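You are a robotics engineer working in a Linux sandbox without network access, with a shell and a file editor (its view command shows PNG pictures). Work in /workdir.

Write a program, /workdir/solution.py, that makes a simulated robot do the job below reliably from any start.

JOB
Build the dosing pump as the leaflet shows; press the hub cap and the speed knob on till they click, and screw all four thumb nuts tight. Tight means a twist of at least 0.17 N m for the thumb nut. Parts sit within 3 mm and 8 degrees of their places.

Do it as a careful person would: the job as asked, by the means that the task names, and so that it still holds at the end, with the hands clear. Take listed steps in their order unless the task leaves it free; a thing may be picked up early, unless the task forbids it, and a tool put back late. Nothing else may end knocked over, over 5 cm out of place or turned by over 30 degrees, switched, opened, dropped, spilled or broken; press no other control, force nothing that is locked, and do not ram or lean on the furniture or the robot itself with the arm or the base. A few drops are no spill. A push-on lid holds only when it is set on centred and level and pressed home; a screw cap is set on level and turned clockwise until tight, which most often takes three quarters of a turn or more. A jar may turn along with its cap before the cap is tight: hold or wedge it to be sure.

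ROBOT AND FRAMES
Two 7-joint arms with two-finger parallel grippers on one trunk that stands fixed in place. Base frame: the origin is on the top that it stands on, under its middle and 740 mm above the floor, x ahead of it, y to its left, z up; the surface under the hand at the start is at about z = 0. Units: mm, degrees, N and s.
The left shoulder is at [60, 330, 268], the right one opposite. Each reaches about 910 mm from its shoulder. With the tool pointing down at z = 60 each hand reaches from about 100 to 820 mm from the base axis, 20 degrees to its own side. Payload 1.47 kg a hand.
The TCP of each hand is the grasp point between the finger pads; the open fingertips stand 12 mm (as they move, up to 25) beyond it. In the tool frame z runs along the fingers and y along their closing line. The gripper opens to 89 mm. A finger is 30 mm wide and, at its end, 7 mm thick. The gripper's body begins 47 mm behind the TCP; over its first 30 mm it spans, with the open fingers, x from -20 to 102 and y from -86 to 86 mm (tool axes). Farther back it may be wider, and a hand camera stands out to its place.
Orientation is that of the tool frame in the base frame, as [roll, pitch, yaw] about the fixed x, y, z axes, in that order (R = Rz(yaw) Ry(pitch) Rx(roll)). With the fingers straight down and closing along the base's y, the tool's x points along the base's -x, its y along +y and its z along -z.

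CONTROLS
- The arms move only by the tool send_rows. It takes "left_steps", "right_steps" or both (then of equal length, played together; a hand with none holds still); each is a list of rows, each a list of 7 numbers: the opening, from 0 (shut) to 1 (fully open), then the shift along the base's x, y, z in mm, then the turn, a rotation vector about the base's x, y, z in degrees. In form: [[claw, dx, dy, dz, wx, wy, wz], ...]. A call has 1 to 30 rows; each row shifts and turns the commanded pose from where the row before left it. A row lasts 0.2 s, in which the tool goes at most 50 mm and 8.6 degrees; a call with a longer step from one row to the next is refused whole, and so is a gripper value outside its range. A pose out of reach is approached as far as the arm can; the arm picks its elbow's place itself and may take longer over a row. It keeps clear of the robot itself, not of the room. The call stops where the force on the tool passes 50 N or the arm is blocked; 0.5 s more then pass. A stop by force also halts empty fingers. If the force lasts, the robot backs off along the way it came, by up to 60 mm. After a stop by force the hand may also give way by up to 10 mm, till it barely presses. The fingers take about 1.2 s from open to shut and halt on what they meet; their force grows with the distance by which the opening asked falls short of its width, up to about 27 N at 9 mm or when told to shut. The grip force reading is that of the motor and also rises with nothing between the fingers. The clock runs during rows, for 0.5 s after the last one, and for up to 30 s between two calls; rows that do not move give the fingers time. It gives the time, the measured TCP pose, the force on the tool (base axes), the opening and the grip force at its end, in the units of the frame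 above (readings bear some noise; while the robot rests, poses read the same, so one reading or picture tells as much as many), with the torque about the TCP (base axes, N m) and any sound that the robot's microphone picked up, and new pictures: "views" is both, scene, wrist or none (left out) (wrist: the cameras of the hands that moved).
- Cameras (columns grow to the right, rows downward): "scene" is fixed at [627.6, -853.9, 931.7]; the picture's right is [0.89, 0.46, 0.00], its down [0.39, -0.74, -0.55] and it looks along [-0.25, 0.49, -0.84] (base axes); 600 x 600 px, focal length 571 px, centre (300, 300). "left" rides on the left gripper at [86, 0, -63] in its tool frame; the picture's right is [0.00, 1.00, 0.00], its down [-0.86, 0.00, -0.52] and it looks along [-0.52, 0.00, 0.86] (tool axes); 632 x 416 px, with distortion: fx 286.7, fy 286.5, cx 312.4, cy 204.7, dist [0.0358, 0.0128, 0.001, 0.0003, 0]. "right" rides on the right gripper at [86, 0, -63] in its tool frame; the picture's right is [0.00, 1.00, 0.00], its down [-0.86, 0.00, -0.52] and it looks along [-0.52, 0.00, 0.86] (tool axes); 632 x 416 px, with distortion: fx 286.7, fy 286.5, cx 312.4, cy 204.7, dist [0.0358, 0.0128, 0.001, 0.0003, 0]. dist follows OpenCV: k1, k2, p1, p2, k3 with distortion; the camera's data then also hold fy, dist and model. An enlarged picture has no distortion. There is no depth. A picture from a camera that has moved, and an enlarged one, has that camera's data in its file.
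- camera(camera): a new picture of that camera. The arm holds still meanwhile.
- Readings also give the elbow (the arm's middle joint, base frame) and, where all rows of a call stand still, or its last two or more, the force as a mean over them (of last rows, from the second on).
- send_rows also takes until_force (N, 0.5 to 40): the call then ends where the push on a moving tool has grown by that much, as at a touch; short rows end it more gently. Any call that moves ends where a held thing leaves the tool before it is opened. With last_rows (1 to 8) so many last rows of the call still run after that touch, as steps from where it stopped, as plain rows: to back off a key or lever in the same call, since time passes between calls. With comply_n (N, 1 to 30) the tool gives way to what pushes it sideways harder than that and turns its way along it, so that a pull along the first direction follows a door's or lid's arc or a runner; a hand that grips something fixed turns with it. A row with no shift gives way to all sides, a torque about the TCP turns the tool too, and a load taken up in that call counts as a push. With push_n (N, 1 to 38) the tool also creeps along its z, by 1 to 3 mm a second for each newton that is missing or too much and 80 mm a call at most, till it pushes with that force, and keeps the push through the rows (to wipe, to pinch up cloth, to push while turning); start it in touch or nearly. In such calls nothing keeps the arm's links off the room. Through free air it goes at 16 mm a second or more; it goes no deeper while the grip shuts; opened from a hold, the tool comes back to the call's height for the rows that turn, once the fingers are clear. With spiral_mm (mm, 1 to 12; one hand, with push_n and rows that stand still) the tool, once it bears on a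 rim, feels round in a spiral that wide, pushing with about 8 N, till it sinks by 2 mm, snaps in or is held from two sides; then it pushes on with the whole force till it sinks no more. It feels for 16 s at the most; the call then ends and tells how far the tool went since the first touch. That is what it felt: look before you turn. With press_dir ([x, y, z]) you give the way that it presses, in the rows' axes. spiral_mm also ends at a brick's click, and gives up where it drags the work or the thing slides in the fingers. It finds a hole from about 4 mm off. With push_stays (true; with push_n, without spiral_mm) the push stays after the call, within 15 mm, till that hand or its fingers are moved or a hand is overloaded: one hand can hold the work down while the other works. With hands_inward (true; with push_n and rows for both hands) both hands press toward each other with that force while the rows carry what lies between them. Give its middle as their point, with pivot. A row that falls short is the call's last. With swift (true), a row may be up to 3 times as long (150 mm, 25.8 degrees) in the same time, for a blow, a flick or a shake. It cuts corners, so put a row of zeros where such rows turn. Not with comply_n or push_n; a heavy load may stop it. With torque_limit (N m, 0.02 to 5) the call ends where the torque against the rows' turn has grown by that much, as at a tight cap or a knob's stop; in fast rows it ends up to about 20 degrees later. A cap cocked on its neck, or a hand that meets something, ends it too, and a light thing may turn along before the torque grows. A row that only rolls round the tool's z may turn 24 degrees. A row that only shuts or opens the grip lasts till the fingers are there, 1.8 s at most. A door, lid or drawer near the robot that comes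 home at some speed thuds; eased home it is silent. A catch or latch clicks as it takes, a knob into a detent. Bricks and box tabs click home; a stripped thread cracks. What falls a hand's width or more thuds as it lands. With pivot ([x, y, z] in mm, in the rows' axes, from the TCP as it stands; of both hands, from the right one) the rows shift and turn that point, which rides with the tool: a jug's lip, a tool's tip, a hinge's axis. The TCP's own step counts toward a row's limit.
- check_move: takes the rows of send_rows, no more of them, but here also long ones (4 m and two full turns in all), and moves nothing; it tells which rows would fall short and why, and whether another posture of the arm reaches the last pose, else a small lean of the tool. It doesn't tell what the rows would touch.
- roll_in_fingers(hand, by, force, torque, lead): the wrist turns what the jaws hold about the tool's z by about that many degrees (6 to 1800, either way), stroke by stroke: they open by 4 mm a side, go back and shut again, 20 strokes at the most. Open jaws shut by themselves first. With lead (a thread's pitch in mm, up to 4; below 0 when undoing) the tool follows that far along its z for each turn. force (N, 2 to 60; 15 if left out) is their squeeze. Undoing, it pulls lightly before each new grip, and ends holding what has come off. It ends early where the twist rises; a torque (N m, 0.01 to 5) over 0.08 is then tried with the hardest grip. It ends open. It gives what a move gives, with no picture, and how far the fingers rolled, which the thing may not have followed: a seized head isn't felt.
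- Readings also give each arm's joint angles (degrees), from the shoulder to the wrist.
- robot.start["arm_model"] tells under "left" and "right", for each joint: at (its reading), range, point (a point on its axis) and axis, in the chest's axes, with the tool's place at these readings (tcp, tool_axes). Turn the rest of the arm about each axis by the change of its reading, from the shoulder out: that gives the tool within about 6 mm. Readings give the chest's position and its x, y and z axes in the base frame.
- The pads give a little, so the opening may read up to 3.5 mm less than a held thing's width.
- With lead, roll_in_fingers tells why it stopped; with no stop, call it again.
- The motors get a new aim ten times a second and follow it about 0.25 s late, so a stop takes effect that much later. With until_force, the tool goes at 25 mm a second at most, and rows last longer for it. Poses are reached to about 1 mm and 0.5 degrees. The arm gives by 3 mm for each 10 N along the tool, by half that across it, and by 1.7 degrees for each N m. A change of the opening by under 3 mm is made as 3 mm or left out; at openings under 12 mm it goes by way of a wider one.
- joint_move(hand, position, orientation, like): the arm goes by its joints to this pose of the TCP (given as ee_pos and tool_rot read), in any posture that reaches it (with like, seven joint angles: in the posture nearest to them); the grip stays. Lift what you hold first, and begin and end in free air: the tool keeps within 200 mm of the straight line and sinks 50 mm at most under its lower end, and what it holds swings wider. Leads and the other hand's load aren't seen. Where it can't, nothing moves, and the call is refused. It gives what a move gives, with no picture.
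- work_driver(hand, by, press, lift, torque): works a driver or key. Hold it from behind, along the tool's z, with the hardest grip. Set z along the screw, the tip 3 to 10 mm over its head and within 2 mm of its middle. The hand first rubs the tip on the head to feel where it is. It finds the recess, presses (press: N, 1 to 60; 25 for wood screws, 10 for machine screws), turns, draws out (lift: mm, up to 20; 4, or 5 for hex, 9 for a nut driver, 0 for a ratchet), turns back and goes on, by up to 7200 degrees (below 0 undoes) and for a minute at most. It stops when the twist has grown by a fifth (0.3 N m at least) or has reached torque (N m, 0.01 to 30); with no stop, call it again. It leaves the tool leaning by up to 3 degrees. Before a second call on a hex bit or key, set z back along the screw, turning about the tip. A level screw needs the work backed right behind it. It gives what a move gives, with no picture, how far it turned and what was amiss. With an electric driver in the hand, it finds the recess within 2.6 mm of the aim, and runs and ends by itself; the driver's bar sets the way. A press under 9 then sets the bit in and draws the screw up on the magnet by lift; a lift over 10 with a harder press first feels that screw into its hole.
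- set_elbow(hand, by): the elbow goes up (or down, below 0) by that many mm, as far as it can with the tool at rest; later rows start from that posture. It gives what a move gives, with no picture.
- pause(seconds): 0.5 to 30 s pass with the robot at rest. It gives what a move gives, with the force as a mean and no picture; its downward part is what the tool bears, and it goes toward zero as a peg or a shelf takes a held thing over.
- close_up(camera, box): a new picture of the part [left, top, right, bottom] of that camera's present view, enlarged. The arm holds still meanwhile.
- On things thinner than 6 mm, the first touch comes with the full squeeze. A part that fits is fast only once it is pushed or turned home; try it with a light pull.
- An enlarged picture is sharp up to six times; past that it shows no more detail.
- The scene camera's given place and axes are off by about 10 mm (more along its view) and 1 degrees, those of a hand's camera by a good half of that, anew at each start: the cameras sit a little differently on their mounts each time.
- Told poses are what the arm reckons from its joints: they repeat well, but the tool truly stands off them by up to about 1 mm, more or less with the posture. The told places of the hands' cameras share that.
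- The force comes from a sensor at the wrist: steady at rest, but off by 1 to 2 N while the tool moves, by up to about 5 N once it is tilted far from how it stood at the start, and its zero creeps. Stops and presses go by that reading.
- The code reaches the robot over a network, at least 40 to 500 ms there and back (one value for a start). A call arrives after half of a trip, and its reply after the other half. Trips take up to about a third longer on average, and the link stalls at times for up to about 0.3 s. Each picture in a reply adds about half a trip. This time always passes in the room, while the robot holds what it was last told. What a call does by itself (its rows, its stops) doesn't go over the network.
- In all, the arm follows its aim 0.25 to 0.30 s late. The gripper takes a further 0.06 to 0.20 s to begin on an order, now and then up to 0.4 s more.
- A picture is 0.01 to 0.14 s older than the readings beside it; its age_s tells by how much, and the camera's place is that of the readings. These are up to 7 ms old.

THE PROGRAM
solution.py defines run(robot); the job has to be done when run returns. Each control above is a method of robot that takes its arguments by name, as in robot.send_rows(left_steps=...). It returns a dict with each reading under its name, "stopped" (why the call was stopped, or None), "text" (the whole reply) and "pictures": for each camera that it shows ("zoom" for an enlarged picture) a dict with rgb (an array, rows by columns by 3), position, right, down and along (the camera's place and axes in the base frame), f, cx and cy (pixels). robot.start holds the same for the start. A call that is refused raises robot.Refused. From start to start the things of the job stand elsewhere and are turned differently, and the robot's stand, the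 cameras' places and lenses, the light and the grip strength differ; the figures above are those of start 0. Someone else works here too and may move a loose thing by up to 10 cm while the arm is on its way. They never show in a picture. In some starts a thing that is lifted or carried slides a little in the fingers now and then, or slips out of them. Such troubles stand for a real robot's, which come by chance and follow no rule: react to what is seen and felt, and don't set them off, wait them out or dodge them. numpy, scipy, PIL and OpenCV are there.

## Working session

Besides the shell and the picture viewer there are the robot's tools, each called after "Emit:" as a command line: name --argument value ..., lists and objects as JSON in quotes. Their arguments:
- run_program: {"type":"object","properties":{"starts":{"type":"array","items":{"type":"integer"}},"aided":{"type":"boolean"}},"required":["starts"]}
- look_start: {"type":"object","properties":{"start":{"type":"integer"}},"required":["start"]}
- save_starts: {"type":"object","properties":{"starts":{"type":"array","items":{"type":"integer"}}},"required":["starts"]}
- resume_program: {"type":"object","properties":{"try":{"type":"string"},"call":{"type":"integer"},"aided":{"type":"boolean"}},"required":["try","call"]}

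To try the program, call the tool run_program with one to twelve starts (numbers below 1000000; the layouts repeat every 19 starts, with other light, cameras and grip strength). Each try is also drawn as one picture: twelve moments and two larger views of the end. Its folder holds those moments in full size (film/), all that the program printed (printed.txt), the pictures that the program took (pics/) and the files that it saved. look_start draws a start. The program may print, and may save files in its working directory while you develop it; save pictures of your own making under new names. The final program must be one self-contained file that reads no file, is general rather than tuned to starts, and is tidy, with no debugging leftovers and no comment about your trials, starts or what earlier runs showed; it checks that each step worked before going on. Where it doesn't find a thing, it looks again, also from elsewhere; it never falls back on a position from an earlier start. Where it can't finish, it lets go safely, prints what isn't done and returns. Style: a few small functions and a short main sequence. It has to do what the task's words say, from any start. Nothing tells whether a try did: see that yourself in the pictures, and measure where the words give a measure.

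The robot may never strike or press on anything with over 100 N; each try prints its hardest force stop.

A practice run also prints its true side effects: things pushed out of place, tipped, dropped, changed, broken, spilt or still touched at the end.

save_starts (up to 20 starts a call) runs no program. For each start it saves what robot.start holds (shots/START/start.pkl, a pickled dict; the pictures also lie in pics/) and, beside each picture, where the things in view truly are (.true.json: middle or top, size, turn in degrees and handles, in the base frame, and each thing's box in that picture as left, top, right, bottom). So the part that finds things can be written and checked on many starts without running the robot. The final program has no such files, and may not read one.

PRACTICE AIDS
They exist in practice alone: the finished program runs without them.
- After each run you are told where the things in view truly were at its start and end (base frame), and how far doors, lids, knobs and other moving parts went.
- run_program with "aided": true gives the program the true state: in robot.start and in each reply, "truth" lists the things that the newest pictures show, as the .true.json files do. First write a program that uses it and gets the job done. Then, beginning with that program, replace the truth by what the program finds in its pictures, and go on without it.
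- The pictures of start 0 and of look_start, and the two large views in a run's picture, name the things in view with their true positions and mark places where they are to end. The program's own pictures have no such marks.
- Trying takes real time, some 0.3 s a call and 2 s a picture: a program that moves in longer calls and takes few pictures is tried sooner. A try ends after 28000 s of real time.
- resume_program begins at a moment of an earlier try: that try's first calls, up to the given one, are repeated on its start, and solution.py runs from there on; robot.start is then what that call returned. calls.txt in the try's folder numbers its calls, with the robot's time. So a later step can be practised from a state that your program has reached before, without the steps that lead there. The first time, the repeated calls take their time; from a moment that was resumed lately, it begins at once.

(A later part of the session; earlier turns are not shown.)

```bash
cd /workdir && cat src/i_handle.py src/g_bench.py
```

```text
# ---------------------------------------------------------------- picking up and putting down

APPROACH = 60
STATIONS = [apply(TABLE, (along, back, 0)) for along in range(600, 841, 40) for back in range(-160, 161, 40)]


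def trouble_of(obstacles, pose, width, least=.5):
    """How awkward and how tight a pose of the hand is."""
    gap = clearance(obstacles, pose, hand_boxes(width))
    return strain(pose) + (6 / (gap + 1 - least) if gap > least else np.inf)


def first_in_reach(bench, plans):
    """Of (cost, tool poses, plan) entries, the cheapest plan to whose poses there is a way, or None."""
    known, doubts = {}, lambda pose: sum(norm(move_between(pose, miss)) < 20 for miss in bench.misses)
    for _, poses, plan in cheapest((cost + 4 * doubts(poses[0]), poses, plan) for cost, poses, plan in plans):
        for pose in poses:
            key = pose.tobytes()
            if key not in known and len(known) < 60:
                known[key] = bench.route(backed(pose, APPROACH), pose)
            if not known.get(key):
                break
        else:
            return plan
    return None


def direct_plan(bench, thing, seat):
    """How to take a fairly upright thing straight to its seat: a grip, and its turns at both ends. Or None."""
    obstacles, plans = bench.obstacles(thing), []
    for grip in thing.kind.grips if lean(thing.pose) < 25 else ():
        ends = []
        for place, least in ((thing.pose, .5), (raised(seat, 1.5), -1)):
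            poses = [(place @ at(yaw=turn) @ grip.pose, turn) for turn in thing.kind.turns]
            ends.append(cheapest((trouble_of(obstacles, pose, grip.width, least), pose, turn) for pose, turn in poses)[:6])
        for (pick_cost, pick, spin), (put_cost, put, turn) in itertools.product(*ends):
            plans.append((grip.cost + pick_cost + put_cost, (pick, put), (grip, spin, turn)))
    return first_in_reach(bench, plans)


def closing_yaws(thing):
    """The yaws of the tool at which the fingers meet two opposite sides of a thing, or nearly; with their costs."""
    if thing.kind.round and abs(thing.pose[2, 2]) > .95:
        return [(yaw, 0) for yaw in ROUND]
    along = thing.pose[:, 2] if thing.kind.round else min(thing.pose[:3, :3].T, key=lambda axis: abs(axis[2]))
    return [(heading(along) + yaw + skew, abs(skew) / 2) for yaw in range(0, 360, 90) for skew in (0, -20, 20)]


def squared(thing, yaw):
    """The pose of a thing once the closing fingers have turned it flat against their pads."""
    closing = thing.pose[:3, :3].T @ polar(1, yaw + 90)
    sides = [X, Y, Z] if not thing.kind.round else [unit(closing * (1, 1, 0)), Z]
    side = max(sides, key=lambda axis: abs(axis @ closing))
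    turn = np.degrees(np.arcsin(np.cross(side * np.sign(side @ closing), closing)))
    return thing.pose @ frame(thing.shape.middle, turn) @ frame(-thing.shape.middle)


def loose_grips(thing, yaw, tilt, tipping):
    """Firm grips at this yaw and tilt whose fingertips stay off the table, also once the hand has tipped further."""
    gripped = squared(thing, yaw)
    corners = apply(at(yaw=-yaw) @ thing.pose, thing.shape.corners)
    points = apply(at(yaw=-yaw) @ gripped, thing.shape.points)
    middle, width, reach = ball(corners)[0], np.ptp(corners[:, 1]), finger_reach(np.ptp(points[:, 1]))
    contacts = [points[abs(points[:, 1] - side) < .7] for side in (points[:, 1].min(), points[:, 1].max())]
    for sideways in range(-14, 15, 2) if width < 70 else ():
        tips, room = tool_pose(middle, 0, tilt) @ at(x=sideways), []
        for turned, margin in ((frame(), min(1.5, np.ptp(corners[:, 2]) / 8)), (frame(turn=tipping * Y), 0)):
            lowest = apply(turned @ tips, [(-15, 0, 0), (15, 0, 0)])[:, 2].min()
            room.append((lowest - apply(turned, corners)[:, 2].min() - margin) / -(turned @ tips)[2, 2])
        under = [apply(inv(tips), side) for side in contacts]
        for depth in min(*room, 8) - np.arange(0, 7, 2):
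            bites = [np.sort(np.minimum(15 - abs(side[:, 0]), depth - side[:, 2])) for side in under]
            bite = min(side[int(.85 * len(side))] for side in bites)
            if bite > 2:
                pose = at(yaw=yaw) @ tips @ at(z=depth - reach)
                cost = 20 / bite + abs(sideways) * .05 + abs(tilt) * .01
                yield Grip(inv(thing.pose) @ pose, width, cost, tipping, inv(pose) @ gripped)


def tippings(thing, yaw):
    """The tilts about the fingers' closing line that may bring a thing toward upright, with their costs."""
    across, aside, up = at(yaw=-yaw)[:3, :3] @ thing.pose[:3, 2]
    needed = -np.degrees(np.arctan2(across, up))
    if lean(thing.pose) < 8:
        return [(0, 0)]
    if lean(thing.pose) > 150:
        return [(0, 12), (-90, 0), (90, 3)]
    return [(0, 12)] + [(np.clip(needed, -90, 90), 0 if needed > 0 else 3)] * int(abs(aside) < .3)


def righting_plan(bench, thing):
    """A grip in which a thing can be moved to a free place and, if it can be, tipped toward upright. Or None."""
    obstacles, best = bench.obstacles(thing), {}
    obstacles = obstacles[norm((obstacles - thing.middle)[:, :2], axis=1) < 400]
    for yaw, skew_cost in closing_yaws(thing):
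        for (tipping, tipping_cost), tilt in itertools.product(tippings(thing, yaw), (-33, -22, -12, 0, 12, 25, 38, 57, 68)):
            for grip in loose_grips(thing, yaw, tilt, tipping) if -34 < tilt + tipping < 69 else ():
                pick, cost = thing.pose @ grip.pose, skew_cost + tipping_cost + grip.cost
                sort = yaw, tilt, min(from_foot(pick), CLOSE) // 3
                least = best.get(sort, [40])[0]
                if cost + strain(pick) < least and (cost := cost + trouble_of(obstacles, pick, grip.width)) < least:
                    best[sort] = cost, [pick], grip
    return first_in_reach(bench, best.values())


def close_in(bench, thing, grip):
    """Brings the open fingers before a loose thing and looks at it once more; gives its pose."""
    ready = backed(thing.pose @ grip.pose, APPROACH)
    hidden = bench.sight(ready, thing.middle, thing) < .6
    bench.hand.grip(grip.width + 2 * GAP)
    if hidden:
        bench.face(thing.middle, 100 + thing.shape.radius)
    else:
        bench.travel([ready])
    fit = locate(thing.shape, [thing.pose], bench.look(thing.shape, thing.pose, 10, thing), 6, SLIDE)
    if hidden:
        bench.travel([ready])
    bench.loose.remove(thing)
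    bench.last_seen = thing.middle
    if fit.spread < .38:
        raise Trouble(f'the {thing.kind.name} is not where it was')
    return fit.pose


def take(bench, thing, grip):
    """Grips a loose thing and lifts it."""
    hand = bench.hand
    bench.misses.append(thing.pose @ grip.pose)
    goal = close_in(bench, thing, grip) @ grip.pose
    hand.follow([backed(goal, 30)])
    if hand.feel(goal, 5, 6) > 2.5:
        raise Trouble(f'something is in the way of the {thing.kind.name}')
    hand.grip(0)
    if not .65 * grip.width < hand.width < grip.width + 3:
        raise Trouble(f'the {thing.kind.name} was not gripped')
    bench.misses.pop()
    hold = inv(grip.pose) if grip.hold is None else grip.hold
    bench.held, bench.hold = thing, frame((inv(hand.pose) @ goal)[:3, 3] * (1, 0, 1)) @ hold
    bench.rest = at() if grip.hold is None else hand.pose @ frame(turn=grip.tipping * Y) @ hold
    hand.lift(APPROACH)


def see_hold(bench):
    """Measures how the held thing sits in the fingers, where it may have slid or swung; tells if it was seen."""
    hand, thing = bench.hand, bench.held
    view = bench.look(thing.shape, hand.pose @ bench.hold, 12, thing)
    leeway = np.diag([1.5, .7, .7, 1, 2, 2]) @ np.kron(np.eye(2), hand.pose[:3, :3].T)
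    fit = refine(thing.shape, hand.pose @ bench.hold, [view], leeway)
    if fit.share < .6:
        pads = at(z=finger_reach(hand.width) - 6)
        slips = itertools.product(range(-6, 7, 3), range(-3, 10, 3), range(-16, 17, 8))
        guesses = [hand.pose @ pads @ frame((x, 0, z), swung * Y) @ inv(pads) @ bench.hold for x, z, swung in slips]
        slipped = max((refine(thing.shape, guess, [view], leeway) for guess in guesses), key=lambda fit: fit.merit)
        fit = slipped if slipped.share > fit.share + .08 else fit
    if fit.share > .4:
        bench.hold = inv(hand.pose) @ fit.pose
    return fit.share > .4


def let_go(bench):
    """Opens the fingers a little and lifts them clear."""
    hand = bench.hand
    bench.last_seen = apply(hand.pose @ bench.hold, bench.held.shape.middle)
    bench.held = None
    hand.grip(hand.width + 2 * GAP)
    hand.lift(APPROACH)


def put_down(bench):
    """Sets the held thing on a free part of the table."""
    hand, shape, obstacles, plans = bench.hand, bench.held.shape, bench.obstacles(), []
    rooms = [(min(norm((obstacles - place)[:, :2], axis=1).min() - shape.radius, 75), place) for place in STATIONS]
    for room, place in sorted(rooms, key=lambda entry: -entry[0])[:16]:
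        for roll in range(105, 256, 15):
            yaw = heading(place - BASE) + roll + 90 - heading((bench.rest @ inv(bench.hold))[:, 1])
            rest = shape.rested(at(yaw=yaw) @ bench.rest, place + bench.level * Z)
            pose = rest @ inv(bench.hold)
            cost = trouble_of(obstacles, raised(pose, 3), hand.width) + abs(norm(place - BASE) - 480) / 60 - room / 10
            plans.append((cost, [pose], (pose, rest)))
    pose, rest = first_in_reach(bench, plans) or (None, None)
    if pose is None:
        raise OutOfReach('there is no free place')
    bench.travel([raised(pose, APPROACH), backed(pose, APPROACH)])
    see_hold(bench)
    if clearance(obstacles, raised(rest @ inv(bench.hold), 3), hand_boxes(hand.width)) > 0:
        pose = rest @ inv(bench.hold)
    pose = raised(pose, bench.level - shape.foot(pose @ bench.hold))
    hand.follow([raised(pose, 14)], 25)
    hand.sink(pose[2, 3] - 3, 1.5, 3)
    let_go(bench)


def rearrange(bench, things):
    """Moves one of these tipped or hemmed-in things to a free place, or else a neighbour that is in the way."""
    gaps = {other: min(norm(other.middle - thing.middle) for thing in things) - other.shape.radius for other in bench.loose}
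    for thing in sorted((other for other in bench.loose if gaps[other] < 70), key=lambda other: (other not in things, gaps[other])):
        grip = righting_plan(bench, thing)
        if grip:
            take(bench, thing, grip)
            put_down(bench)
            return find(bench, thing.kind, bench.last_seen)
    raise OutOfReach(f'the {things[0].kind.name} cannot be gripped where it lies')


def fetch(bench, kind, seat):
    """Gets a part into the fingers in a grip that suits its seat; gives its turn on the seat."""
    for _ in range(6):
        while bench.lacks(kind):
            find(bench, kind, bench.last_seen)
        things = [thing for thing in bench.loose if thing.kind is kind]
        for thing in things:
            plan = direct_plan(bench, thing, seat)
            if plan:
                grip, spin, turn = plan
                thing.pose = thing.pose @ at(yaw=spin)
                take(bench, thing, grip)
                return turn
        rearrange(bench, things)
    raise Trouble(f'the {kind.name} could not be stood upright')


def free_hand(bench):
    """Lifts the fingers clear, and sets down what they still hold."""
    hand = bench.hand
    hand.stay(2)
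    if bench.held and hand.width < 3:
        bench.held, bench.last_seen = None, hand.pose[:3, 3]
    if not bench.held and hand.claw == 0:
        hand.grip(hand.width + 2 * GAP)
    if hand.pose[2, 3] < 220:
        hand.lift(min(APPROACH + 25, 230 - hand.pose[2, 3]))
    hand.unwind()
    if bench.held:
        put_down(bench)


# ---------------------------------------------------------------- the bench: what stands where, and moving among it

class Bench:
    """The things on the table as far as they are known, and the hand that works among them."""

    def __init__(self, robot):
        self.hand = Hand(robot)
        self.room = [Thing(TRUNK, at()), Thing(ARM_FOOT, frame(BASE)), Thing(WALL, TABLE)]
        self.boards, self.loose = [], []
        self.pump = {}  # the motor, under None, and the part of each finished step
        self.held, self.hold = None, None  # the thing in the fingers and its pose in the tool's frame
        self.rest = None  # the attitude in which the held thing can be set down
        self.last_seen = None  # where the thing last handled should be
        self.misses = []  # poses of the tool at which a grip came to nothing
        self.views, self.balance, self.level = [], np.ones(3), 0

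    def lacks(self, kind):
        return sum(thing.kind is kind for thing in self.loose + list(self.pump.values())) < kind.count

    def seat(self, step):
        return self.pump[step.on].pose @ step.seat

    def shift_pump(self, pose):
        change = pose @ inv(self.pump[None].pose)
        for thing in self.pump.values():
            thing.pose = change @ thing.pose

    def screens(self, *without):
        things = self.room + self.boards + self.loose + list(self.pump.values())
        return [(thing.shape, thing.pose) for thing in things if thing not in without]

    def obstacles(self, *without):
        return np.vstack([apply(pose, skin) for shape, pose in self.screens(*without) for skin in shape.skins])

    def ground(self, point):
        """The level of the table, a board or the pump under a point."""
        points = self.obstacles(*self.room, *self.loose)
        return points[norm((points - point)[:, :2], axis=1) < 7, 2].max(initial=self.level)

    def look(self, shape, pose, margin, *without):
        """An enlarged view of a shape that is expected at this pose."""
        screens = self.screens(*without)
        if self.held and self.held not in without:
            screens.append((self.held.shape, self.hand.pose @ self.hold))
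        return self.hand.look(apply(pose, shape.middle), shape.radius + margin, screens)

    def sight(self, pose, point, *without):
        """How much of the space round a point the camera would see from this pose of the tool."""
        return self.hand.foresee(pose, self.screens(*without)).shows(point + circle(9)).mean()

    def route(self, goal, *onward):
        """The lowest free path to the goal, if the arm can follow it and go on to further poses; or None."""
        start, points, boxes = self.hand.aim, self.obstacles(), hand_boxes(self.hand.width)
        if self.held:
            corners = apply(self.hold, self.held.shape.corners)
            boxes.append((corners[:, 0].min(), corners[:, 0].max(), 0, abs(corners[:, 1]).max(), corners[:, 2].max()))
        least = min(12, *(clearance(points, pose, boxes, 15) - 1 for pose in (start, goal)))
        lowest = max(start[2, 3], goal[2, 3], 70 + max(part[-1] for part in boxes))
        heights = np.arange(lowest, max(lowest, 380) + 1, 35)
        paths = (swing(start, goal, height, ramp) for height in heights for ramp in (.25, 0))
        free = (path for path in paths if all(clearance(points, pose, boxes, 15) > least for pose in path))
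        return next((path for path in itertools.islice(free, 3) if self.hand.reaches(path, onward)), None)

    def go(self, path):
        """Follows a route; tells whether the arm ends in a sound posture."""
        if not path:
            raise OutOfReach('there is no free way')
        self.hand.follow(path[::-2][::-1])
        return self.hand.keep_posture()

    def travel(self, goals):
        """Goes to the first of the goals to which there is a way. The tool tips steeply only from a plain posture."""
        path = next(filter(None, map(self.route, goals)), None)
        if path and steep(path[-1]) and not steep(self.hand.aim):
            self.travel([at_rest(path[-1])])
        elif self.go(path):
            return
        self.hand.unwind()
        if not self.go(self.route(path[-1])):
            raise Trouble('the arm has got into an awkward posture')

    def face(self, point, distance, roll=180, tilt=0):
        """Brings the camera to bear on a point, with a roll and a tilt as near to these as give a free view."""
        outward, points, boxes = heading(point - BASE), self.obstacles(), hand_boxes(self.hand.width)
        options = []
        for r, t, extra in itertools.product(range(30, 331, 30), (-20, 0, 20, 40), (0, 60, 120)):
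            pose = backed(tool_pose(point, outward + r, t), distance + extra)
            options.append((abs(r - roll) / 60 + abs(t - tilt) / 20 + extra / 40 + strain(pose), pose))
        free = (option for option in cheapest(options) if clearance(points, option[1], boxes, 20) > 15)
        judged = [(cost - 5 * self.sight(pose, point), pose) for cost, pose in itertools.islice(free, 40)]
        self.travel(pose for _, pose in cheapest(judged)[:12])
```

```bash
cd /workdir && cat src/e_hand.py src/h_find.py
```

```text
# ---------------------------------------------------------------- the hand

GAP = 3  # between an open finger and the part
WRIST = 300  # behind the TCP
CLOSE = 125  # nearer than this to its own foot, the arm barely lets the hand come
SHOULDER = 76, 321  # the radius and height of the place near the shoulder to which the wrist cannot fold


def tool_pose(position, yaw, tilt=0):
    """The fingers point down with the camera behind the yaw's direction; a tilt swings them to its side."""
    return frame(position, yaw * Z) @ frame(turn=(tilt + 180) * Y)


def backed(pose, distance):
    return pose @ at(z=-distance)


def raised(pose, distance):
    return nudged(pose, distance * Z)


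def from_foot(pose):
    return norm((pose[:3, 3] - BASE)[:2])


def wrist(pose):
    """Where the wrist is, seen from the arm's foot, and how far it is rolled; 180 is the middle of its range."""
    place = backed(pose, WRIST)[:3, 3] - BASE
    return norm(place[:2]), heading(place), (heading(pose[:, 1]) - 90 - heading(place)) % 360


def steep(pose):
    """Whether the fingers are nearer to level than to upright."""
    return pose[2, 2] > -.7


def strain(pose):
    """How awkward a pose is for the arm. A steep tool must point sideways, or the wrist would hang under it."""
    radius, _, roll = wrist(pose)
    fold = np.hypot(radius - SHOULDER[0], backed(pose, WRIST)[2, 3] - SHOULDER[1])
    if min(radius, fold) < 100 or steep(pose) and (radius < 300 or abs(roll - 180) < 70):
        return np.inf
    cramped = max(0, 139 - fold, (190 - radius) / 2) / 7 + max(0, CLOSE - from_foot(pose)) / 3
    return (abs(roll - 180) / 130) ** 6 + cramped + max(0, radius - 700) / 7


def at_rest(pose):
    """An upright pose high over the table, on the side of this pose's wrist but away from the trunk."""
    bearing = min(wrist(pose)[1], 50)
    return tool_pose(BASE + polar(420, bearing, 340), bearing + 180)


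def hand_boxes(width):
    """The room that the hand takes while it opens from this width: x from, x to, |y| from, |y| to, z up to."""
    tip, inner, outer = max(finger_reach(width), finger_reach(width + 2 * GAP)), width / 2, width / 2 + GAP
    finger = [(15, 7.5, 0), (8.5, 14, 8), (14, 20, 37), (14, 33, 49), (7, 50, 58)]
    body = [(-20, 20, 0, 52, -47), (0, 102, 0, 24, -47), (-42, 42, 0, 55, -77), (-58, 58, 0, 58, -210)]
    return [(-half, half, inner, outer + thick, tip - back) for half, thick, back in finger] + body


def clearance(points, pose, boxes, ahead=0):
    """The least sideways gap between the points and the hand as it goes that far ahead along its z."""
    corners = [(x, side * y, z) for *xs, _, y, z in boxes for x in xs for side in (-1, 1)]
    if apply(pose, corners)[:, 2].min() < 0:
        return -1
    x, y, z = apply(inv(pose), points).T
    near = (abs(x) < 130) & (abs(y) < 120) & (z > -380)
    x, y, z = x[near], abs(y[near]), z[near]
    return min(np.max([x0 - x, x - x1, y0 - y, y - y1], axis=0)[z < end + ahead].min(initial=25)
               for x0, x1, y0, y1, end in boxes)


def swing(start, goal, height, ramp=.25, spacing=22):
    """Poses from start to goal in which the wrist goes round the arm's foot, and the tool by way of a height."""
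    first, last = np.array(wrist(start)), np.array(wrist(goal))
    last[1] = first[1] + wrap(last[1] - first[1])
    _, sweep, roll = last - first
    tipping = turn_between(start, nudged(goal, turn=-(sweep + roll) * Z))
    haste = 2.5 if steep(start) else 1
    turning = abs(sweep + roll) + norm(tipping) * haste
    steps = max(norm((goal - start)[:3, 3]) + 2 * abs(sweep), 5 * turning) / spacing
    stages = np.array([(0, start[2, 3]), (ramp, height), (1 - ramp, height), (1, goal[2, 3])])
    path = []
    for a, b in zip(stages, stages[1:]):
        count = int(np.ceil(norm((b - a) * (steps, 1 / spacing))))
        for share, z in np.linspace(a, b, count + 1)[1:]:
            tipped = nudged(start, turn=tipping * min(share * haste, 1))
            pose = nudged(tipped, turn=(sweep + roll) * share * Z)
            pose[:3, 3] = (BASE + polar(*(first + (last - first) * share)[:2]) + WRIST * pose[:3, 2]) * (1, 1, 0) + z * Z
            path.append(pose)
    return path[:-1] + [goal]


class Hand:
    """The right hand and its camera. Its pose is as measured; rows go on from its aim."""

    def __init__(self, robot):
        self.robot, self.claw, self.mount, self.aim, self.heard = robot, 1., np.eye(4), np.eye(4), ''
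        self.read(robot.start)
        self.aim, self.idle, self.lens = self.pose, self.force, robot.start['pictures']['right']
        self.camera = inv(self.pose) @ told_pose(self.lens)

    def read(self, reply):
        """Takes in a reply. A small miss of the aim is mostly the arm's jitter; a large one means it has moved."""
        self.pose = frame(reply['right_ee_pos'])
        self.pose[:3, :3] = Rotation.from_euler('xyz', reply['right_tool_rot'], degrees=True).as_matrix()
        self.width, self.force, self.joints = (reply[f'right_{name}'] for name in ('width', 'ft_force', 'joint angles'))
        self.heard += str(reply.get('heard') or '')
        miss = move_between(self.aim, self.pose)
        self.aim = nudged(self.aim, *np.split(miss * np.where(abs(miss) > 1.2, 1, .25), 2))
        return reply['stopped']

    def call(self, control, **arguments):
        try:
            return getattr(self.robot, control)(**arguments)
        except self.robot.Refused as refusal:
            raise Trouble(f'the robot refused a move: {refusal}') from refusal

    def rows(self, path, step, turn):
        rows = []
        for start, end in zip([self.aim] + path, path):
            move = move_between(start, end)
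            count = int(max(norm(move[:3]) / step, norm(move[3:]) / turn)) + 1
            rows += [[self.claw, *(move / count).tolist()]] * count
        return rows

    def send(self, rows, **options):
        """Plays the rows; gives the reason if they were stopped."""
        for first in range(0, len(rows), 30):
            for row in rows[first:first + 30]:
                self.aim = nudged(self.aim, row[1:4], row[4:])
            stopped = self.read(self.call('send_rows', right_steps=rows[first:first + 30], **options))
            if stopped:
                return stopped
        return None

    def stay(self, count, **options):
        return self.send([[self.claw] + [0.] * 6] * count, **options)

    def follow(self, path, step=48):
        stopped = self.send(self.rows(path, step, 8.4))
        if not stopped and 1.5 < abs(move_between(self.pose, path[-1])).max() < 12:
            stopped = self.send(self.rows(path[-1:], step, 8.4))
        if stopped or abs(move_between(self.pose, path[-1])).max() > 5:
            raise Trouble(f'the arm {stopped or "fell short"}')
        self.idle = self.force

    def lift(self, distance):
        """Goes straight up, or back along the fingers if they reach in toward the arm's foot."""
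        back = backed if self.aim[2, 0] < -.1 and from_foot(self.aim) < 300 else raised
        self.follow([back(self.aim, distance / 4), back(self.aim, distance)], 20)

    def feel(self, goal, step, force):
        """Goes straight to the goal, or until it meets something, and eases off; gives the distance left."""
        stopped = self.send(self.rows([goal], step, 1.5), until_force=force)
        left = norm(self.pose[:3, 3] - goal[:3, 3])
        if not stopped and left > 1.5 and norm(self.force) > 3:
            self.aim = goal
            self.send(self.rows([self.pose], 10, 1.5))
        return left

    def sink(self, z, step, force):
        """Feels straight down to a height; gives the height that is left."""
        self.feel(raised(self.aim, z - self.aim[2, 3]), step, force)
        return self.pose[2, 3] - z

    def ease_in(self, z, force):
        """Presses down toward a height and gives way to where a chamfer pushes it; tells whether it got there."""
        for _ in range(4):
            if self.pose[2, 3] > z:
                self.stay(4, push_n=force)
            if self.pose[2, 3] > z:
                aside = np.subtract(self.force, self.idle) * (1, 1, 0)
                self.send([[self.claw, *(aside * .6 / max(norm(aside), 1)).tolist(), 0., 0., 0.]])
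        return self.pose[2, 3] <= z

    def grip(self, width):
        self.claw = float(np.clip(width / 88.8, 0, 1))
        self.stay(2)

    def roll(self, turns, torque):
        """Screws down what is between the fingers and leaves them open; tells whether it has come tight."""
        left, tight = turns * 360, False
        while left > 30 and not tight:
            reply = self.call('roll_in_fingers', hand='right', by=min(left, 1800), force=20, torque=torque, lead=PITCH)
            self.read(reply)
            self.aim, self.claw = self.pose, self.width / 88.8
            left, tight = left - max(reply['fingers rolled'], 120), 'rose to the torque' in reply['text']
        return tight

    def keep_posture(self):
        """Keeps the elbow and the wrist up, away from the table; tells whether they are."""
        if abs(self.joints[2]) > 25:
            with suppress(Trouble):
                self.read(self.call('set_elbow', hand='right', by=100))
        return abs(self.joints[2]) < 80 and not (steep(self.pose) and self.joints[5] < 10)

    def unwind(self):
        """Goes up and takes a plain posture, in which the wrist can roll far either way."""
        rest = at_rest(self.pose)
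        with suppress(Trouble):
            self.lift(max(300 - self.pose[2, 3], 0))
        with suppress(Trouble):
            if self.pose[2, 3] > 180:
                self.follow(swing(self.aim, rest, rest[2, 3])[::-2][::-1])
        with suppress(Trouble):
            angles = Rotation.from_matrix(rest[:3, :3]).as_euler('xyz', degrees=True)
            self.read(self.call('joint_move', hand='right', position=rest[:3, 3].tolist(), orientation=angles.tolist(),
                                like=[float(wrist(rest)[1]), -10, 0, 110, 0, 80, 0]))
        self.aim = self.pose

    def reaches(self, path, onward):
        rows = self.rows([*path[::-1 - len(path) // 25][::-1], *onward], 2000, 170)
        return 'short' not in self.call('check_move', right_steps=rows)['text']

    def foresee(self, pose, screens=()):
        """The view that the camera would have from this pose of the tool."""
        return View(self.lens, pose @ self.camera @ self.mount, screens)

    def look(self, point=None, radius=None, screens=()):
        """A new picture, enlarged around a point if one is given."""
        if point is None:
            picture = self.call('camera', camera='right')['pictures']['right']
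        else:
            whole = self.foresee(self.pose)
            half = np.clip(radius / whole.pixel(point), 36, 200)
            middle = np.clip(whole.project(point), half, whole.size - half)
            area = [int(value) for value in (*(middle - half), *(middle + half))]
            picture = self.call('close_up', camera='right', box=area)['pictures']['zoom']
        return View(picture, told_pose(picture) @ self.mount, [(fingers(round(self.width)), self.pose), *screens])


def park_left_arm(robot):
    place, rows = np.array(robot.start['left_ee_pos'], float), []
    for goal in (np.array([*place[:2], max(place[2], 400)]), np.array([230, 170, 560])):
        count = int(norm(goal - place) / 45) + 1
        rows += [[1., *((goal - place) / count).tolist(), 0., 0., 0.]] * count
        place = goal
    robot.send_rows(left_steps=rows)



# ---------------------------------------------------------------- taking stock

OVERVIEW = [(-22, 640, 380, 180, 25), (-5, 640, 380, 180, 25), (-20, 430, 430, 180, 25), (10, 400, 430, 180, 20),
            (45, 380, 400, 180, 20), (70, 400, 380, 180, 20), (80, 250, 380, 165, 10)]
SLIDE, TUMBLE = [2, 2, 0, 0, 0, 3], [2, 2, 2, 8, 8, 8]  # leeways of things that rest on a known level, or lean


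def overview(bench, veer=0):
    """Pictures of the whole table; the camera's places are given by their bearing, radius and height."""
    hand, bench.views = bench.hand, []
    for bearing, radius, z, roll, tilt in OVERVIEW:
        pose = tool_pose(BASE + polar(radius, bearing, z), bearing + roll + veer, tilt)
        with suppress(OutOfReach):
            bench.travel([pose @ frame(-hand.camera[:3, 3])])
            bench.views.append(hand.look())


def white_balance(views):
    grid = level_grid(OVERVIEW_MIDDLE, OVERVIEW_HALF, 20)
    grey = np.median(np.vstack([view.sample(grid, 2)[on_table(grid) & view.inside(grid)] for view in views]), axis=0)
    return grey.mean() / grey


def calibrate(bench):
    """Finds how the camera sits on the hand, and where the motor stands, from several sides of the motor."""
    motor, views = bench.pump[None], []
    for roll, tilt in ((90, 0), (120, 40), (180, -20), (240, 20), (300, 0)):
        bench.face(apply(motor.pose, LANDMARKS.middle), 170, roll, tilt)
        views.append(bench.look(LANDMARKS, motor.pose, 25, motor))
    marks = LANDMARKS.points[::len(LANDMARKS.points) // 30]
    ways = (motor.pose, motor.pose @ at(2 * MOTOR.middle[0], yaw=180))
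    for reach, heights in ((25, range(-20, 21, 4)), (8, (-3, 0, 3)), (3, (0,))):
        guesses = [raised(way, height) for way in ways for height in heights]
        fits = [locate(LANDMARKS, guesses, view, reach, [2, 2, 3, .7, .7, 1]) for view in views]
        seen = [unit(apply(inv(view.pose) @ fit.pose, marks)) for view, fit in zip(views, fits)]

        def misfit(guess):
            mount, points = frame(guess[:3], guess[3:6]), apply(at(*guess[6:]), marks)
            errors = [(unit(apply(inv(told_pose(view.picture) @ mount), points)) - rays) * 250 * fit.share
                      for view, rays, fit in zip(views, seen, fits)]
            return np.r_[np.ravel(errors), guess[:6] * (.1, .1, .1, 1, 1, 1), guess[8] * .3]

        best = max(fits, key=lambda fit: fit.share).pose
        guess = least_squares(misfit, [0] * 6 + [*best[:3, 3], heading(best[:, 0])], loss='soft_l1', f_scale=.3).x
        mount, ways = frame(guess[:3], guess[3:6]), [at(*guess[6:])]
        views = [view.remounted(mount) for view in views]
    if np.median([fit.share for fit in fits]) < .55:
        raise Trouble('the motor was not recognised')
    bench.hand.mount, motor.pose, bench.level = mount, ways[0], guess[8]
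    bench.views = [view.remounted(mount) for view in bench.views]


def survey(bench, veer):
    """Finds the leaflet, the motor and the two boards on which parts are laid out."""
    bench.room, bench.boards, bench.loose, bench.pump = bench.room[:3], [], [], {}
    overview(bench, veer)
    bench.balance = white_balance(bench.views)
    bench.room.append(Thing(LEAFLET, find_leaflet(bench.views)))
    bench.pump[None] = Thing(MOTOR, find_large(MOTOR, DECK, 0, bench.views, bench.screens()))
    calibrate(bench)
    bench.room[-1].pose = find_leaflet(bench.views)
    find(bench, TRACK_HOUSING)
    for board in (TRAY, MAT):
        bench.boards.append(Thing(board, find_large(board, BOARD, bench.level, bench.views, bench.screens(), 180)))


def spots(bench, kind):
    """Places where the latest wide pictures suggest that a thing of this kind has its foot."""
    views, level, known = bench.views, bench.level, bench.screens(*bench.boards)
    if kind.face:
        for foot in (kind.stand, 0, BOARD):
            yield find_large(kind.shape, kind.face, level + foot, views, known, 360 // len(kind.turns))[:3, 3]
        return
    tray, motor = bench.boards[0].pose, bench.pump[None]
    for pose in sorted((tray, tray @ at(yaw=180)), key=lambda pose: -pose[:, 1] @ TABLE[:, 1]):
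        places = [apply(pose, (x, y, kind.stand)) for x, y in kind.tray_places]
        yield from (place for place in places if any(view.inside(place) for view in views))
    for foot, known in ((level, known), (level + DECK, [*bench.screens(motor), (LANDMARKS, motor.pose)])):
        found = painted_spots(views, known, foot + 12, kind.paint, bench.balance) if kind.paint != () else []
        for spot in found + outlined_spots(views, known, foot + 10):
            if abs(bench.ground(spot) - foot) < 20:
                yield np.append(spot[:2], bench.ground(spot))


def has_paint(bench, view, kind, pose):
    """Whether the view shows the kind's colour where it would be at this pose."""
    if kind.face or kind.paint is None:
        return True
    body = view.uncovered([(kind.shape, pose)], 0) < view.uncovered([], 0)
    colours = (view.picture['rgb'][body] * bench.balance)[None]
    return painted(colours, kind.paint).mean() > .4 if kind.paint else painted(colours, (-181, 181)).mean() < .3


def recognise(bench, view, kind, spot):
    """The best fit of this kind near the spot, in any way in which it can rest or lean there."""
    shape, tilt = kind.shape, 10 if kind.face else 22
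    levels = {round(bench.ground(spot + polar(.8 * shape.radius, angle)), 1) for angle in range(0, 360, 90)}
    if kind.stand and max(levels) > bench.level + 1:
        levels.add(bench.level + kind.stand)
    feet = [np.append(spot[:2], level) for level in levels]
    resting = [[shape.rested(attitude, foot) for attitude in kind.attitudes()] for foot in feet]
    best = max((locate(shape, guesses, view, 22, SLIDE) for guesses in resting), key=lambda fit: fit.merit)
    for foot, guesses in zip(feet, resting):
        if best.spread < .6:
            leaning = [shape.rested(nudged(pose, turn=polar(tilt, angle)), foot)
                       for pose in search(shape, guesses, view, 22)[:14] for angle in range(0, 360, 45)]
            other = locate(shape, leaning, view, 22, TUMBLE, 16)
            best = other if other.merit > 1.05 * best.merit else best
    return best


def note(bench, kind, pose):
    """Adds a loose thing to those that are known."""
    if kind.two_way and lean(pose) > 90:
        pose = pose @ frame(2 * kind.shape.middle * Z, 180 * X)
    bench.loose.append(Thing(kind.shape, pose, kind))
    return bench.loose[-1]


def examine(bench, kind, spot):
    """Looks closely at a spot, in doubt from two sides; notes and gives a thing of this kind or of a like one."""
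    middle, radius = spot + kind.shape.middle[2] * Z, kind.shape.radius
    rivals, views, guesses = [other for other in KINDS if other is kind or kind.paint and other.paint == kind.paint], [], []
    for roll, tilt in ((180, 0), (110, 20)):
        bench.face(middle, 100 + radius, roll, tilt)
        views.append(bench.hand.look(middle, radius + 22, bench.screens(*bench.boards)))
        guesses += [(recognise(bench, views[-1], rival, spot).pose, rival) for rival in rivals]
        fits = [(refine(rival.shape, pose, views, SLIDE if abs(pose[2, :3]).max() > .99999 else TUMBLE), rival)
                for pose, rival in guesses]
        fit, kind = max(fits, key=lambda pair: pair[0].merit)
        if fit.spread < .38 and not kind.paint or not has_paint(bench, views[0], kind, fit.pose):
            return None
        if fit.spread > .6:
            break
    return note(bench, kind, fit.pose) if fit.spread > .44 else None


def leads(bench, kind, near):
    """Spots worth a close look: around a place if one is given, then on the whole table from new sides."""
    if near is not None:
        yield np.append(near[:2], bench.ground(near))
        bench.views = []
        for roll in (150, 210):
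            with suppress(OutOfReach):
                bench.face(np.append(near[:2], bench.ground(near)), 240, roll, 20)
                bench.views.append(bench.hand.look())
    for veer in (15, -15, None):
        if bench.views:
            yield from spots(bench, kind)
        if veer:
            overview(bench, veer)


def find(bench, kind, near=None):
    """Finds one more loose thing of a kind."""
    for spot in leads(bench, kind, near):
        if all(norm((thing.middle - spot)[:2]) > 20 for thing in bench.loose):
            with suppress(OutOfReach):
                thing = examine(bench, kind, spot)
                if thing and thing.kind is kind:
                    return
    raise Lost(f'the {kind.name} was not found')


def find_parts(bench):
    """Notes where all loose parts lie; one that doesn't show is looked for again when its turn comes."""
    for kind in KINDS:
        with suppress(Lost):
            while bench.lacks(kind):
                find(bench, kind)


def take_stock(bench):
    bench.hand.lift(max(380 - bench.hand.pose[2, 3], 0))
    for veer in (0, 15, -15):
        try:
            survey(bench, veer)
            return find_parts(bench)
        except Trouble as trouble:
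            print(f'Looking again, since {trouble}.')
            bench.hand.unwind()
    raise Trouble('the table could not be made out')
```

```bash
cd /workdir && cat src/a_geometry.py src/b_vision.py
```

```text
"""Builds the dosing pump with the right arm, guided by the camera on its hand.

Each part is a small geometric model that is fitted to the edges in the pictures: where it lies,
how it sits in the fingers, and whether it has reached its seat. Units are mm, degrees and N.
"""
import itertools
from contextlib import suppress
from dataclasses import dataclass
from functools import lru_cache

import cv2
import numpy as np
from numpy.linalg import det, inv, norm
from scipy.optimize import least_squares
from scipy.spatial import ConvexHull
from scipy.spatial.transform import Rotation


class Trouble(Exception):
    """A step did not work."""


class Lost(Trouble):
    """A part is nowhere to be seen."""


class OutOfReach(Trouble):
    """The hand has no free way to where it should go."""


# ---------------------------------------------------------------- poses (4 x 4 matrices)

X, Y, Z = np.eye(3)


def frame(position=(0, 0, 0), turn=(0, 0, 0)):
    pose = np.eye(4)
    pose[:3, :3] = Rotation.from_rotvec(np.array(turn, float), degrees=True).as_matrix()
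    pose[:3, 3] = position
    return pose


def at(x=0, y=0, z=0, yaw=0):
    return frame((x, y, z), yaw * Z)


def apply(pose, points):
    return np.asarray(points, float) @ pose[:3, :3].T + pose[:3, 3]


def nudged(pose, shift=(0, 0, 0), turn=(0, 0, 0)):
    """The pose shifted, and turned about its own origin, along the base's axes."""
    return frame(pose[:3, 3] + shift, turn) @ frame(-pose[:3, 3]) @ pose


def turn_between(start, end):
    return Rotation.from_matrix(end[:3, :3] @ start[:3, :3].T).as_rotvec(degrees=True)


def move_between(start, end):
    return np.r_[(end - start)[:3, 3], turn_between(start, end)]


def heading(vector):
    return np.degrees(np.arctan2(vector[1], vector[0]))


def polar(radius, angle, z=0):
    return np.array([radius * np.cos(np.radians(angle)), radius * np.sin(np.radians(angle)), z])


def wrap(angle, period=360):
    return (angle + period / 2) % period - period / 2


def lean(pose):
    return np.degrees(np.arccos(np.clip(pose[2, 2], -1, 1)))


def unit(vectors):
    return vectors / (norm(vectors, axis=-1, keepdims=True) + 1e-12)


def cheapest(options):
    """Options that begin with their cost, in order and without the hopeless ones."""
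    return sorted((option for option in options if option[0] < 40), key=lambda option: option[0])


# ---------------------------------------------------------------- shapes

def circle(radius, z=0, x=0, y=0):
    count = 24 if radius < 6 else 40
    return np.array([polar(radius, angle, z) + (x, y, 0) for angle in np.arange(count) * 360 / count])


def lathe(*profile, x=0, y=0):
    return np.vstack([circle(radius, z, x, y) for radius, z in profile])


def rectangle(xs, ys, z):
    return np.array([(xs[i], ys[j], z) for i, j in ((0, 0), (1, 0), (1, 1), (0, 1))], float)


def box(xs, ys, zs):
    return np.vstack([rectangle(xs, ys, z) for z in zs])


def rounded_square(half, radius, z):
    return np.array([polar((half - radius) * 2 ** .5, corner, z) + polar(radius, corner + step)
                     for corner in (45, 135, 225, 315) for step in (-45, -27, -9, 9, 27, 45)])


def triangle(side, tip, z):
    """A triangle with cut corners, from the distances of its sides and tips; one tip is at +x."""
    half = (2 * side - tip) / 3 ** .5
    return np.vstack([apply(at(yaw=yaw), [(tip, -half, z), (tip, half, z)]) for yaw in (0, 120, 240)])


def ball(points):
    middle = (points.min(0) + points.max(0)) / 2
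    return middle, norm(points - middle, axis=1).max()


def surface_points(hull, spacing):
    """Points spread over a convex hull."""
    points = []
    for corners in hull.points[hull.simplices]:
        count = int(np.ceil(norm(corners - np.roll(corners, 1, 0), axis=1).max() / spacing))
        shares = [(i, j, count - i - j) for i in range(count + 1) for j in range(count + 1 - i)]
        points.append(np.array(shares) @ corners / count)
    points = np.vstack([hull.points] + points)
    return points[np.unique((points / spacing * 1.5).round(), axis=0, return_index=True)[1]]


class Shape:
    """Convex solids, and closed rims that lie on their top or bottom faces."""

    def __init__(self, solids, top_rims=(), bottom_rims=(), spacing=1.0):
        self.corners = np.vstack(solids)
        self.middle, self.radius = ball(self.corners)
        self.balls = [ball(solid) for solid in solids]
        self.planes, self.skins, edges = [], [], []
        for solid in solids:
            hull = ConvexHull(solid)
            self.planes.append(np.unique(hull.equations.round(5), axis=0))
            self.skins.append(surface_points(hull, max(4, 2 * spacing)))
            normals = hull.equations[:, :3]
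            for face, (corners, neighbours) in enumerate(zip(hull.simplices, hull.neighbors)):
                for k, other in enumerate(neighbours):
                    bend = normals[face] @ normals[other]
                    if face < other and bend < .9999:
                        ends = solid[np.delete(corners, k)]
                        edges.append((*ends, normals[face], normals[other], bend < .9))
        for rims, normal in ((top_rims, Z), (bottom_rims, -Z)):
            edges += [(a, b, normal, normal, True) for rim in rims for a, b in zip(rim, np.roll(rim, 1, 0))]
        pieces = []
        for a, b, *faces in edges:
            count = int(np.ceil(norm(b - a) / spacing))
            pieces += [(a + (b - a) * (k + .5) / count, (b - a) / count, *faces) for k in range(count)]
        self.points, self.spans, self.left, self.right, self.sharp = map(np.array, zip(*pieces))

    def hides(self, pose, points, eye):
        """Tells for each point whether the shape stands between it and the eye."""
        points, eye = apply(inv(pose), points), apply(inv(pose), eye)
        hidden, rays = np.zeros(len(points), bool), unit(points - eye)
        for planes, (middle, radius) in zip(self.planes, self.balls):
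            near = norm(np.cross(middle - eye, rays), axis=1) < radius
            start = points[near] @ planes[:, :3].T + planes[:, 3] + .25
            rate = planes[:, :3] @ eye + planes[:, 3] + .25 - start + 1e-9
            crossing = -start / rate
            hidden[near] |= np.where(rate < 0, crossing, 0).max(1) < np.where(rate > 0, crossing, 1).min(1)
        return hidden

    def outline(self, pose, view):
        """The edge pieces that the view shows: their points, directions and lengths."""
        sight = apply(inv(pose), view.eye) - self.points
        left, right = (self.left * sight).sum(1) > 0, (self.right * sight).sum(1) > 0
        drawn = (left != right) | (self.sharp & left)
        points, spans = apply(pose, self.points[drawn]), self.spans[drawn] @ pose[:3, :3].T
        keep = view.shows(points)
        if len(self.planes) > 1:
            keep &= ~self.hides(pose, points, view.eye)
        points, spans = points[keep], spans[keep]
        return points, unit(spans), norm(np.cross(spans, unit(points - view.eye)), axis=1)

    def foot(self, pose):
        return apply(pose, self.corners)[:, 2].min()

    def rested(self, attitude, place):
        """The pose with this attitude in which the shape's middle stands over the place, its foot on it."""
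        pose = nudged(attitude, place - apply(attitude, self.middle))
        return nudged(pose, (place[2] - self.foot(pose)) * Z)


# ---------------------------------------------------------------- seeing

def told_pose(picture):
    pose = frame(picture['position'])
    axes = np.column_stack([picture['right'], picture['down'], picture['along']])
    pose[:3, :3] = Rotation.from_matrix(axes).as_matrix()
    return pose


class View:
    """A picture from a camera at a pose. Screens are the (shape, pose) pairs that hide things in it."""

    def __init__(self, picture, pose, screens=()):
        self.picture, self.pose, self.screens, self.blurred = picture, pose, list(screens), {}
        self.eye = pose[:3, 3]
        self.size = np.array(picture['rgb'].shape[1::-1])
        self.focal, self.centre = picture['f'], np.array([picture['cx'], picture['cy']])

    def remounted(self, mount):
        return View(self.picture, told_pose(self.picture) @ mount, self.screens)

    def stretch(self, flat):
        k1, k2 = self.picture.get('dist', (0, 0))[:2]
        square = np.minimum((flat ** 2).sum(-1, keepdims=True), 3)
        return 1 + k1 * square + k2 * square ** 2

    def project(self, points):
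        local = apply(inv(self.pose), points)
        flat = local[..., :2] / np.maximum(local[..., 2:], 1e-3)
        return flat * self.stretch(flat) * self.focal + self.centre

    def rays(self, pixels):
        flat = bent = (np.asarray(pixels, float) - self.centre) / self.focal
        for _ in range(6):
            flat = bent / self.stretch(flat)
        return unit(flat @ self.pose[:3, :2].T + self.pose[:3, 2])

    def drop(self, rays, z):
        """Where rays from the eye meet the level z."""
        return self.eye + rays * (z - self.eye[2]) / np.minimum(rays[..., 2:], -1e-3)

    def pixel(self, point):
        """The size of a pixel at that point."""
        return max((point - self.eye) @ self.pose[:3, 2], 1) / self.focal

    def inside(self, points):
        pixels = self.project(points)
        return ((pixels > 3) & (pixels < self.size - 3)).all(-1)

    def shows(self, points):
        seen = self.inside(points)
        for shape, pose in self.screens:
            seen[seen] = ~shape.hides(pose, points[seen], self.eye)
        return seen

    def uncovered(self, things, margin):
        """A mask of the picture without what these (shape, pose) pairs cover, grown by a margin in pixels."""
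        mask = np.ones(self.size[::-1], np.uint8)
        for shape, pose in things:
            for skin in shape.skins:
                points = apply(pose, skin)
                local = apply(inv(self.pose), points)
                points = points[norm(local[:, :2], axis=1) < 4 * local[:, 2]]
                if len(points) > 2:
                    cv2.fillConvexPoly(mask, cv2.convexHull(self.project(points).astype(np.int32)), 0)
        return cv2.erode(mask, np.ones((2 * margin + 1,) * 2, np.uint8), borderValue=0)

    def free(self, grid, known=()):
        """1 at those points of a grid that are in the picture and apart from the screens and the known things."""
        mask = self.uncovered([*self.screens, *known], 3)
        return cv2.remap(mask, self.project(grid).astype(np.float32), None, cv2.INTER_NEAREST)

    def sample(self, grid, step):
        """The colours at a two-dimensional grid of points, smoothed to suit their spacing."""
        blur = round(max(.7, .6 * step / self.pixel(grid.reshape(-1, 3).mean(0))) * 3) / 3
        if blur not in self.blurred:
            self.blurred[blur] = cv2.GaussianBlur(self.picture['rgb'].astype(np.float32), (0, 0), blur)
        pixels = (self.project(grid) - .5).astype(np.float32)
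        return cv2.remap(self.blurred[blur], pixels, None, cv2.INTER_LINEAR, borderMode=cv2.BORDER_REPLICATE)


def level_grid(centre, half, step):
    """Points on the level of the centre; x runs along the rows, y down the columns."""
    count = int(half / step)
    y, x = np.mgrid[-count:count + 1, -count:count + 1] * step
    return np.dstack([x, y, 0 * x]) + centre


def edge_field(colours):
    """For each pixel the edge's doubled direction, with a length that levels off at 1."""
    dx, dy = (cv2.Sobel(colours, cv2.CV_32F, *order, scale=1 / 8) for order in ((1, 0), (0, 1)))
    size = np.sqrt((dx * dx + dy * dy).sum(2, keepdims=True))
    return np.dstack([(dy * dy - dx * dx).sum(2), -2 * (dx * dy).sum(2)]) / (size * (size + 8) + 1e-6)


def correlate(edges, cells, directions, lengths, count):
    """Slides an outline, given in cells from its middle, over an edge field; gives the best score and shift."""
    angles = 2 * np.arctan2(directions[:, 1], directions[:, 0])
    cells = np.clip(cells.round().astype(int) + count, 0, 2 * count)
    template = np.zeros((2 * count + 1, 2 * count + 1, 2), np.float32)
    np.add.at(template, (cells[:, 1], cells[:, 0]), np.c_[np.cos(angles), np.sin(angles)] * lengths[:, None])
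    scores = cv2.matchTemplate(edges, template, cv2.TM_CCORR) / np.sqrt(lengths.sum() + 1)
    _, score, _, cell = cv2.minMaxLoc(scores)
    return score, np.append(np.array(cell) - len(scores) // 2, 0)


def search(shape, guesses, view, reach):
    """Slides each guessed pose sideways over the picture; gives the slid poses, the best match first."""
    centre = apply(guesses[0], shape.middle)
    step = max(view.pixel(centre), (min(shape.radius, 30) + reach) / 130)
    half = 1.4 * shape.radius
    edges = edge_field(view.sample(level_grid(centre, half + reach, step), step))
    matches = []
    for guess in guesses:
        points, directions, lengths = shape.outline(guess, view)
        flat, ahead = (view.drop(p - view.eye, centre[2]) - centre for p in (points, points + directions))
        score, shift = correlate(edges, flat[:, :2] / step, ahead - flat, lengths, int(half / step))
        matches.append((score, nudged(guess, shift * step)))
    return [pose for _, pose in sorted(matches, key=lambda match: -match[0])]


def edges_across(view, points, normals, reach):
    """The offsets and strengths of the picture's edges along a short line through each point."""
    step = max(view.pixel(points.mean(0)), reach / 10)
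    count = int(np.ceil(reach / step)) + 3
    offsets = np.arange(-count, count + 1) * step
    colours = view.sample(points[:, None] + offsets[:, None] * normals[:, None], step)
    slope = norm(colours[:, 2:] - colours[:, :-2], axis=2) / 2
    before, here, after = slope[:, :-2], slope[:, 1:-1], slope[:, 2:]
    peak = (here >= before) & (here > after)
    fine = np.where(peak, (after - before) / (2 * (2 * here - before - after) + 1e-6), 0)
    return offsets[2:-2] + fine * step, peak * here ** 2 / (here ** 2 + 16), step


@dataclass
class Fit:
    pose: np.ndarray
    share: float = 0  # how much of the expected outline was found
    spread: float = 0  # the same, with all directions in the picture counting alike
    length: float = 0  # how long that outline is

    @property
    def merit(self):
        return self.spread * self.length ** .25


def refine(shape, pose, views, leeway, reach=1.5):
    """Fits the pose to the edges. Leeway holds the likely shifts and turns as rows of six numbers."""
    leeway = np.diag(leeway) if np.ndim(leeway) == 1 else np.array(leeway)
    total = np.zeros(len(leeway))
    for span in (reach, reach / 2, .5, .3):
        middle, pieces = apply(pose, shape.middle), []
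        for view in views:
            points, directions, lengths = shape.outline(pose, view)
            if len(points) > 5:
                normals = unit(np.cross(directions, points - view.eye))
                rates = np.c_[normals, np.radians(np.cross(points - middle, normals))] @ leeway.T
                edges = edges_across(view, points, normals, 2 * span)
                pieces.append((rates, unit(normals @ view.pose[:3, :2]), lengths, *edges))
        if not pieces:
            return Fit(pose)
        change = np.zeros(len(leeway))
        for _ in range(6):
            matrix, pull, found, expected = np.eye(len(leeway)), -total, 0, 0
            for rates, across, lengths, offsets, strengths, step in pieces:
                width = max(span / 2, .7 * step)
                near = strengths * np.exp(-.5 * ((offsets - (rates @ change)[:, None]) / width) ** 2)
                aim = (near * offsets).sum(1) / (near.sum(1) + 1e-9)
                weights = near.max(1) * lengths
                found, expected = found + across.T * weights @ across, expected + across.T * lengths @ across
                matrix = matrix + rates.T * weights @ rates / width ** 2 / 8
                pull = pull + rates.T @ (aim * weights) / width ** 2 / 8
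            change = np.linalg.solve(matrix, pull)
        total += change
        move = change @ leeway
        pose = frame(middle + move[:3], move[3:]) @ frame(-middle) @ pose
    spread = np.sqrt(abs(det(found)) / det(expected + 2 * np.eye(2)))
    return Fit(pose, found.trace() / expected.trace(), spread, expected.trace())


def locate(shape, guesses, view, reach, leeway, tries=6):
    """The best fit that any of the guessed poses leads to."""
    fits = [refine(shape, pose, [view], leeway) for pose in search(shape, guesses, view, reach)[:tries]]
    return max(fits, key=lambda fit: fit.merit)
```

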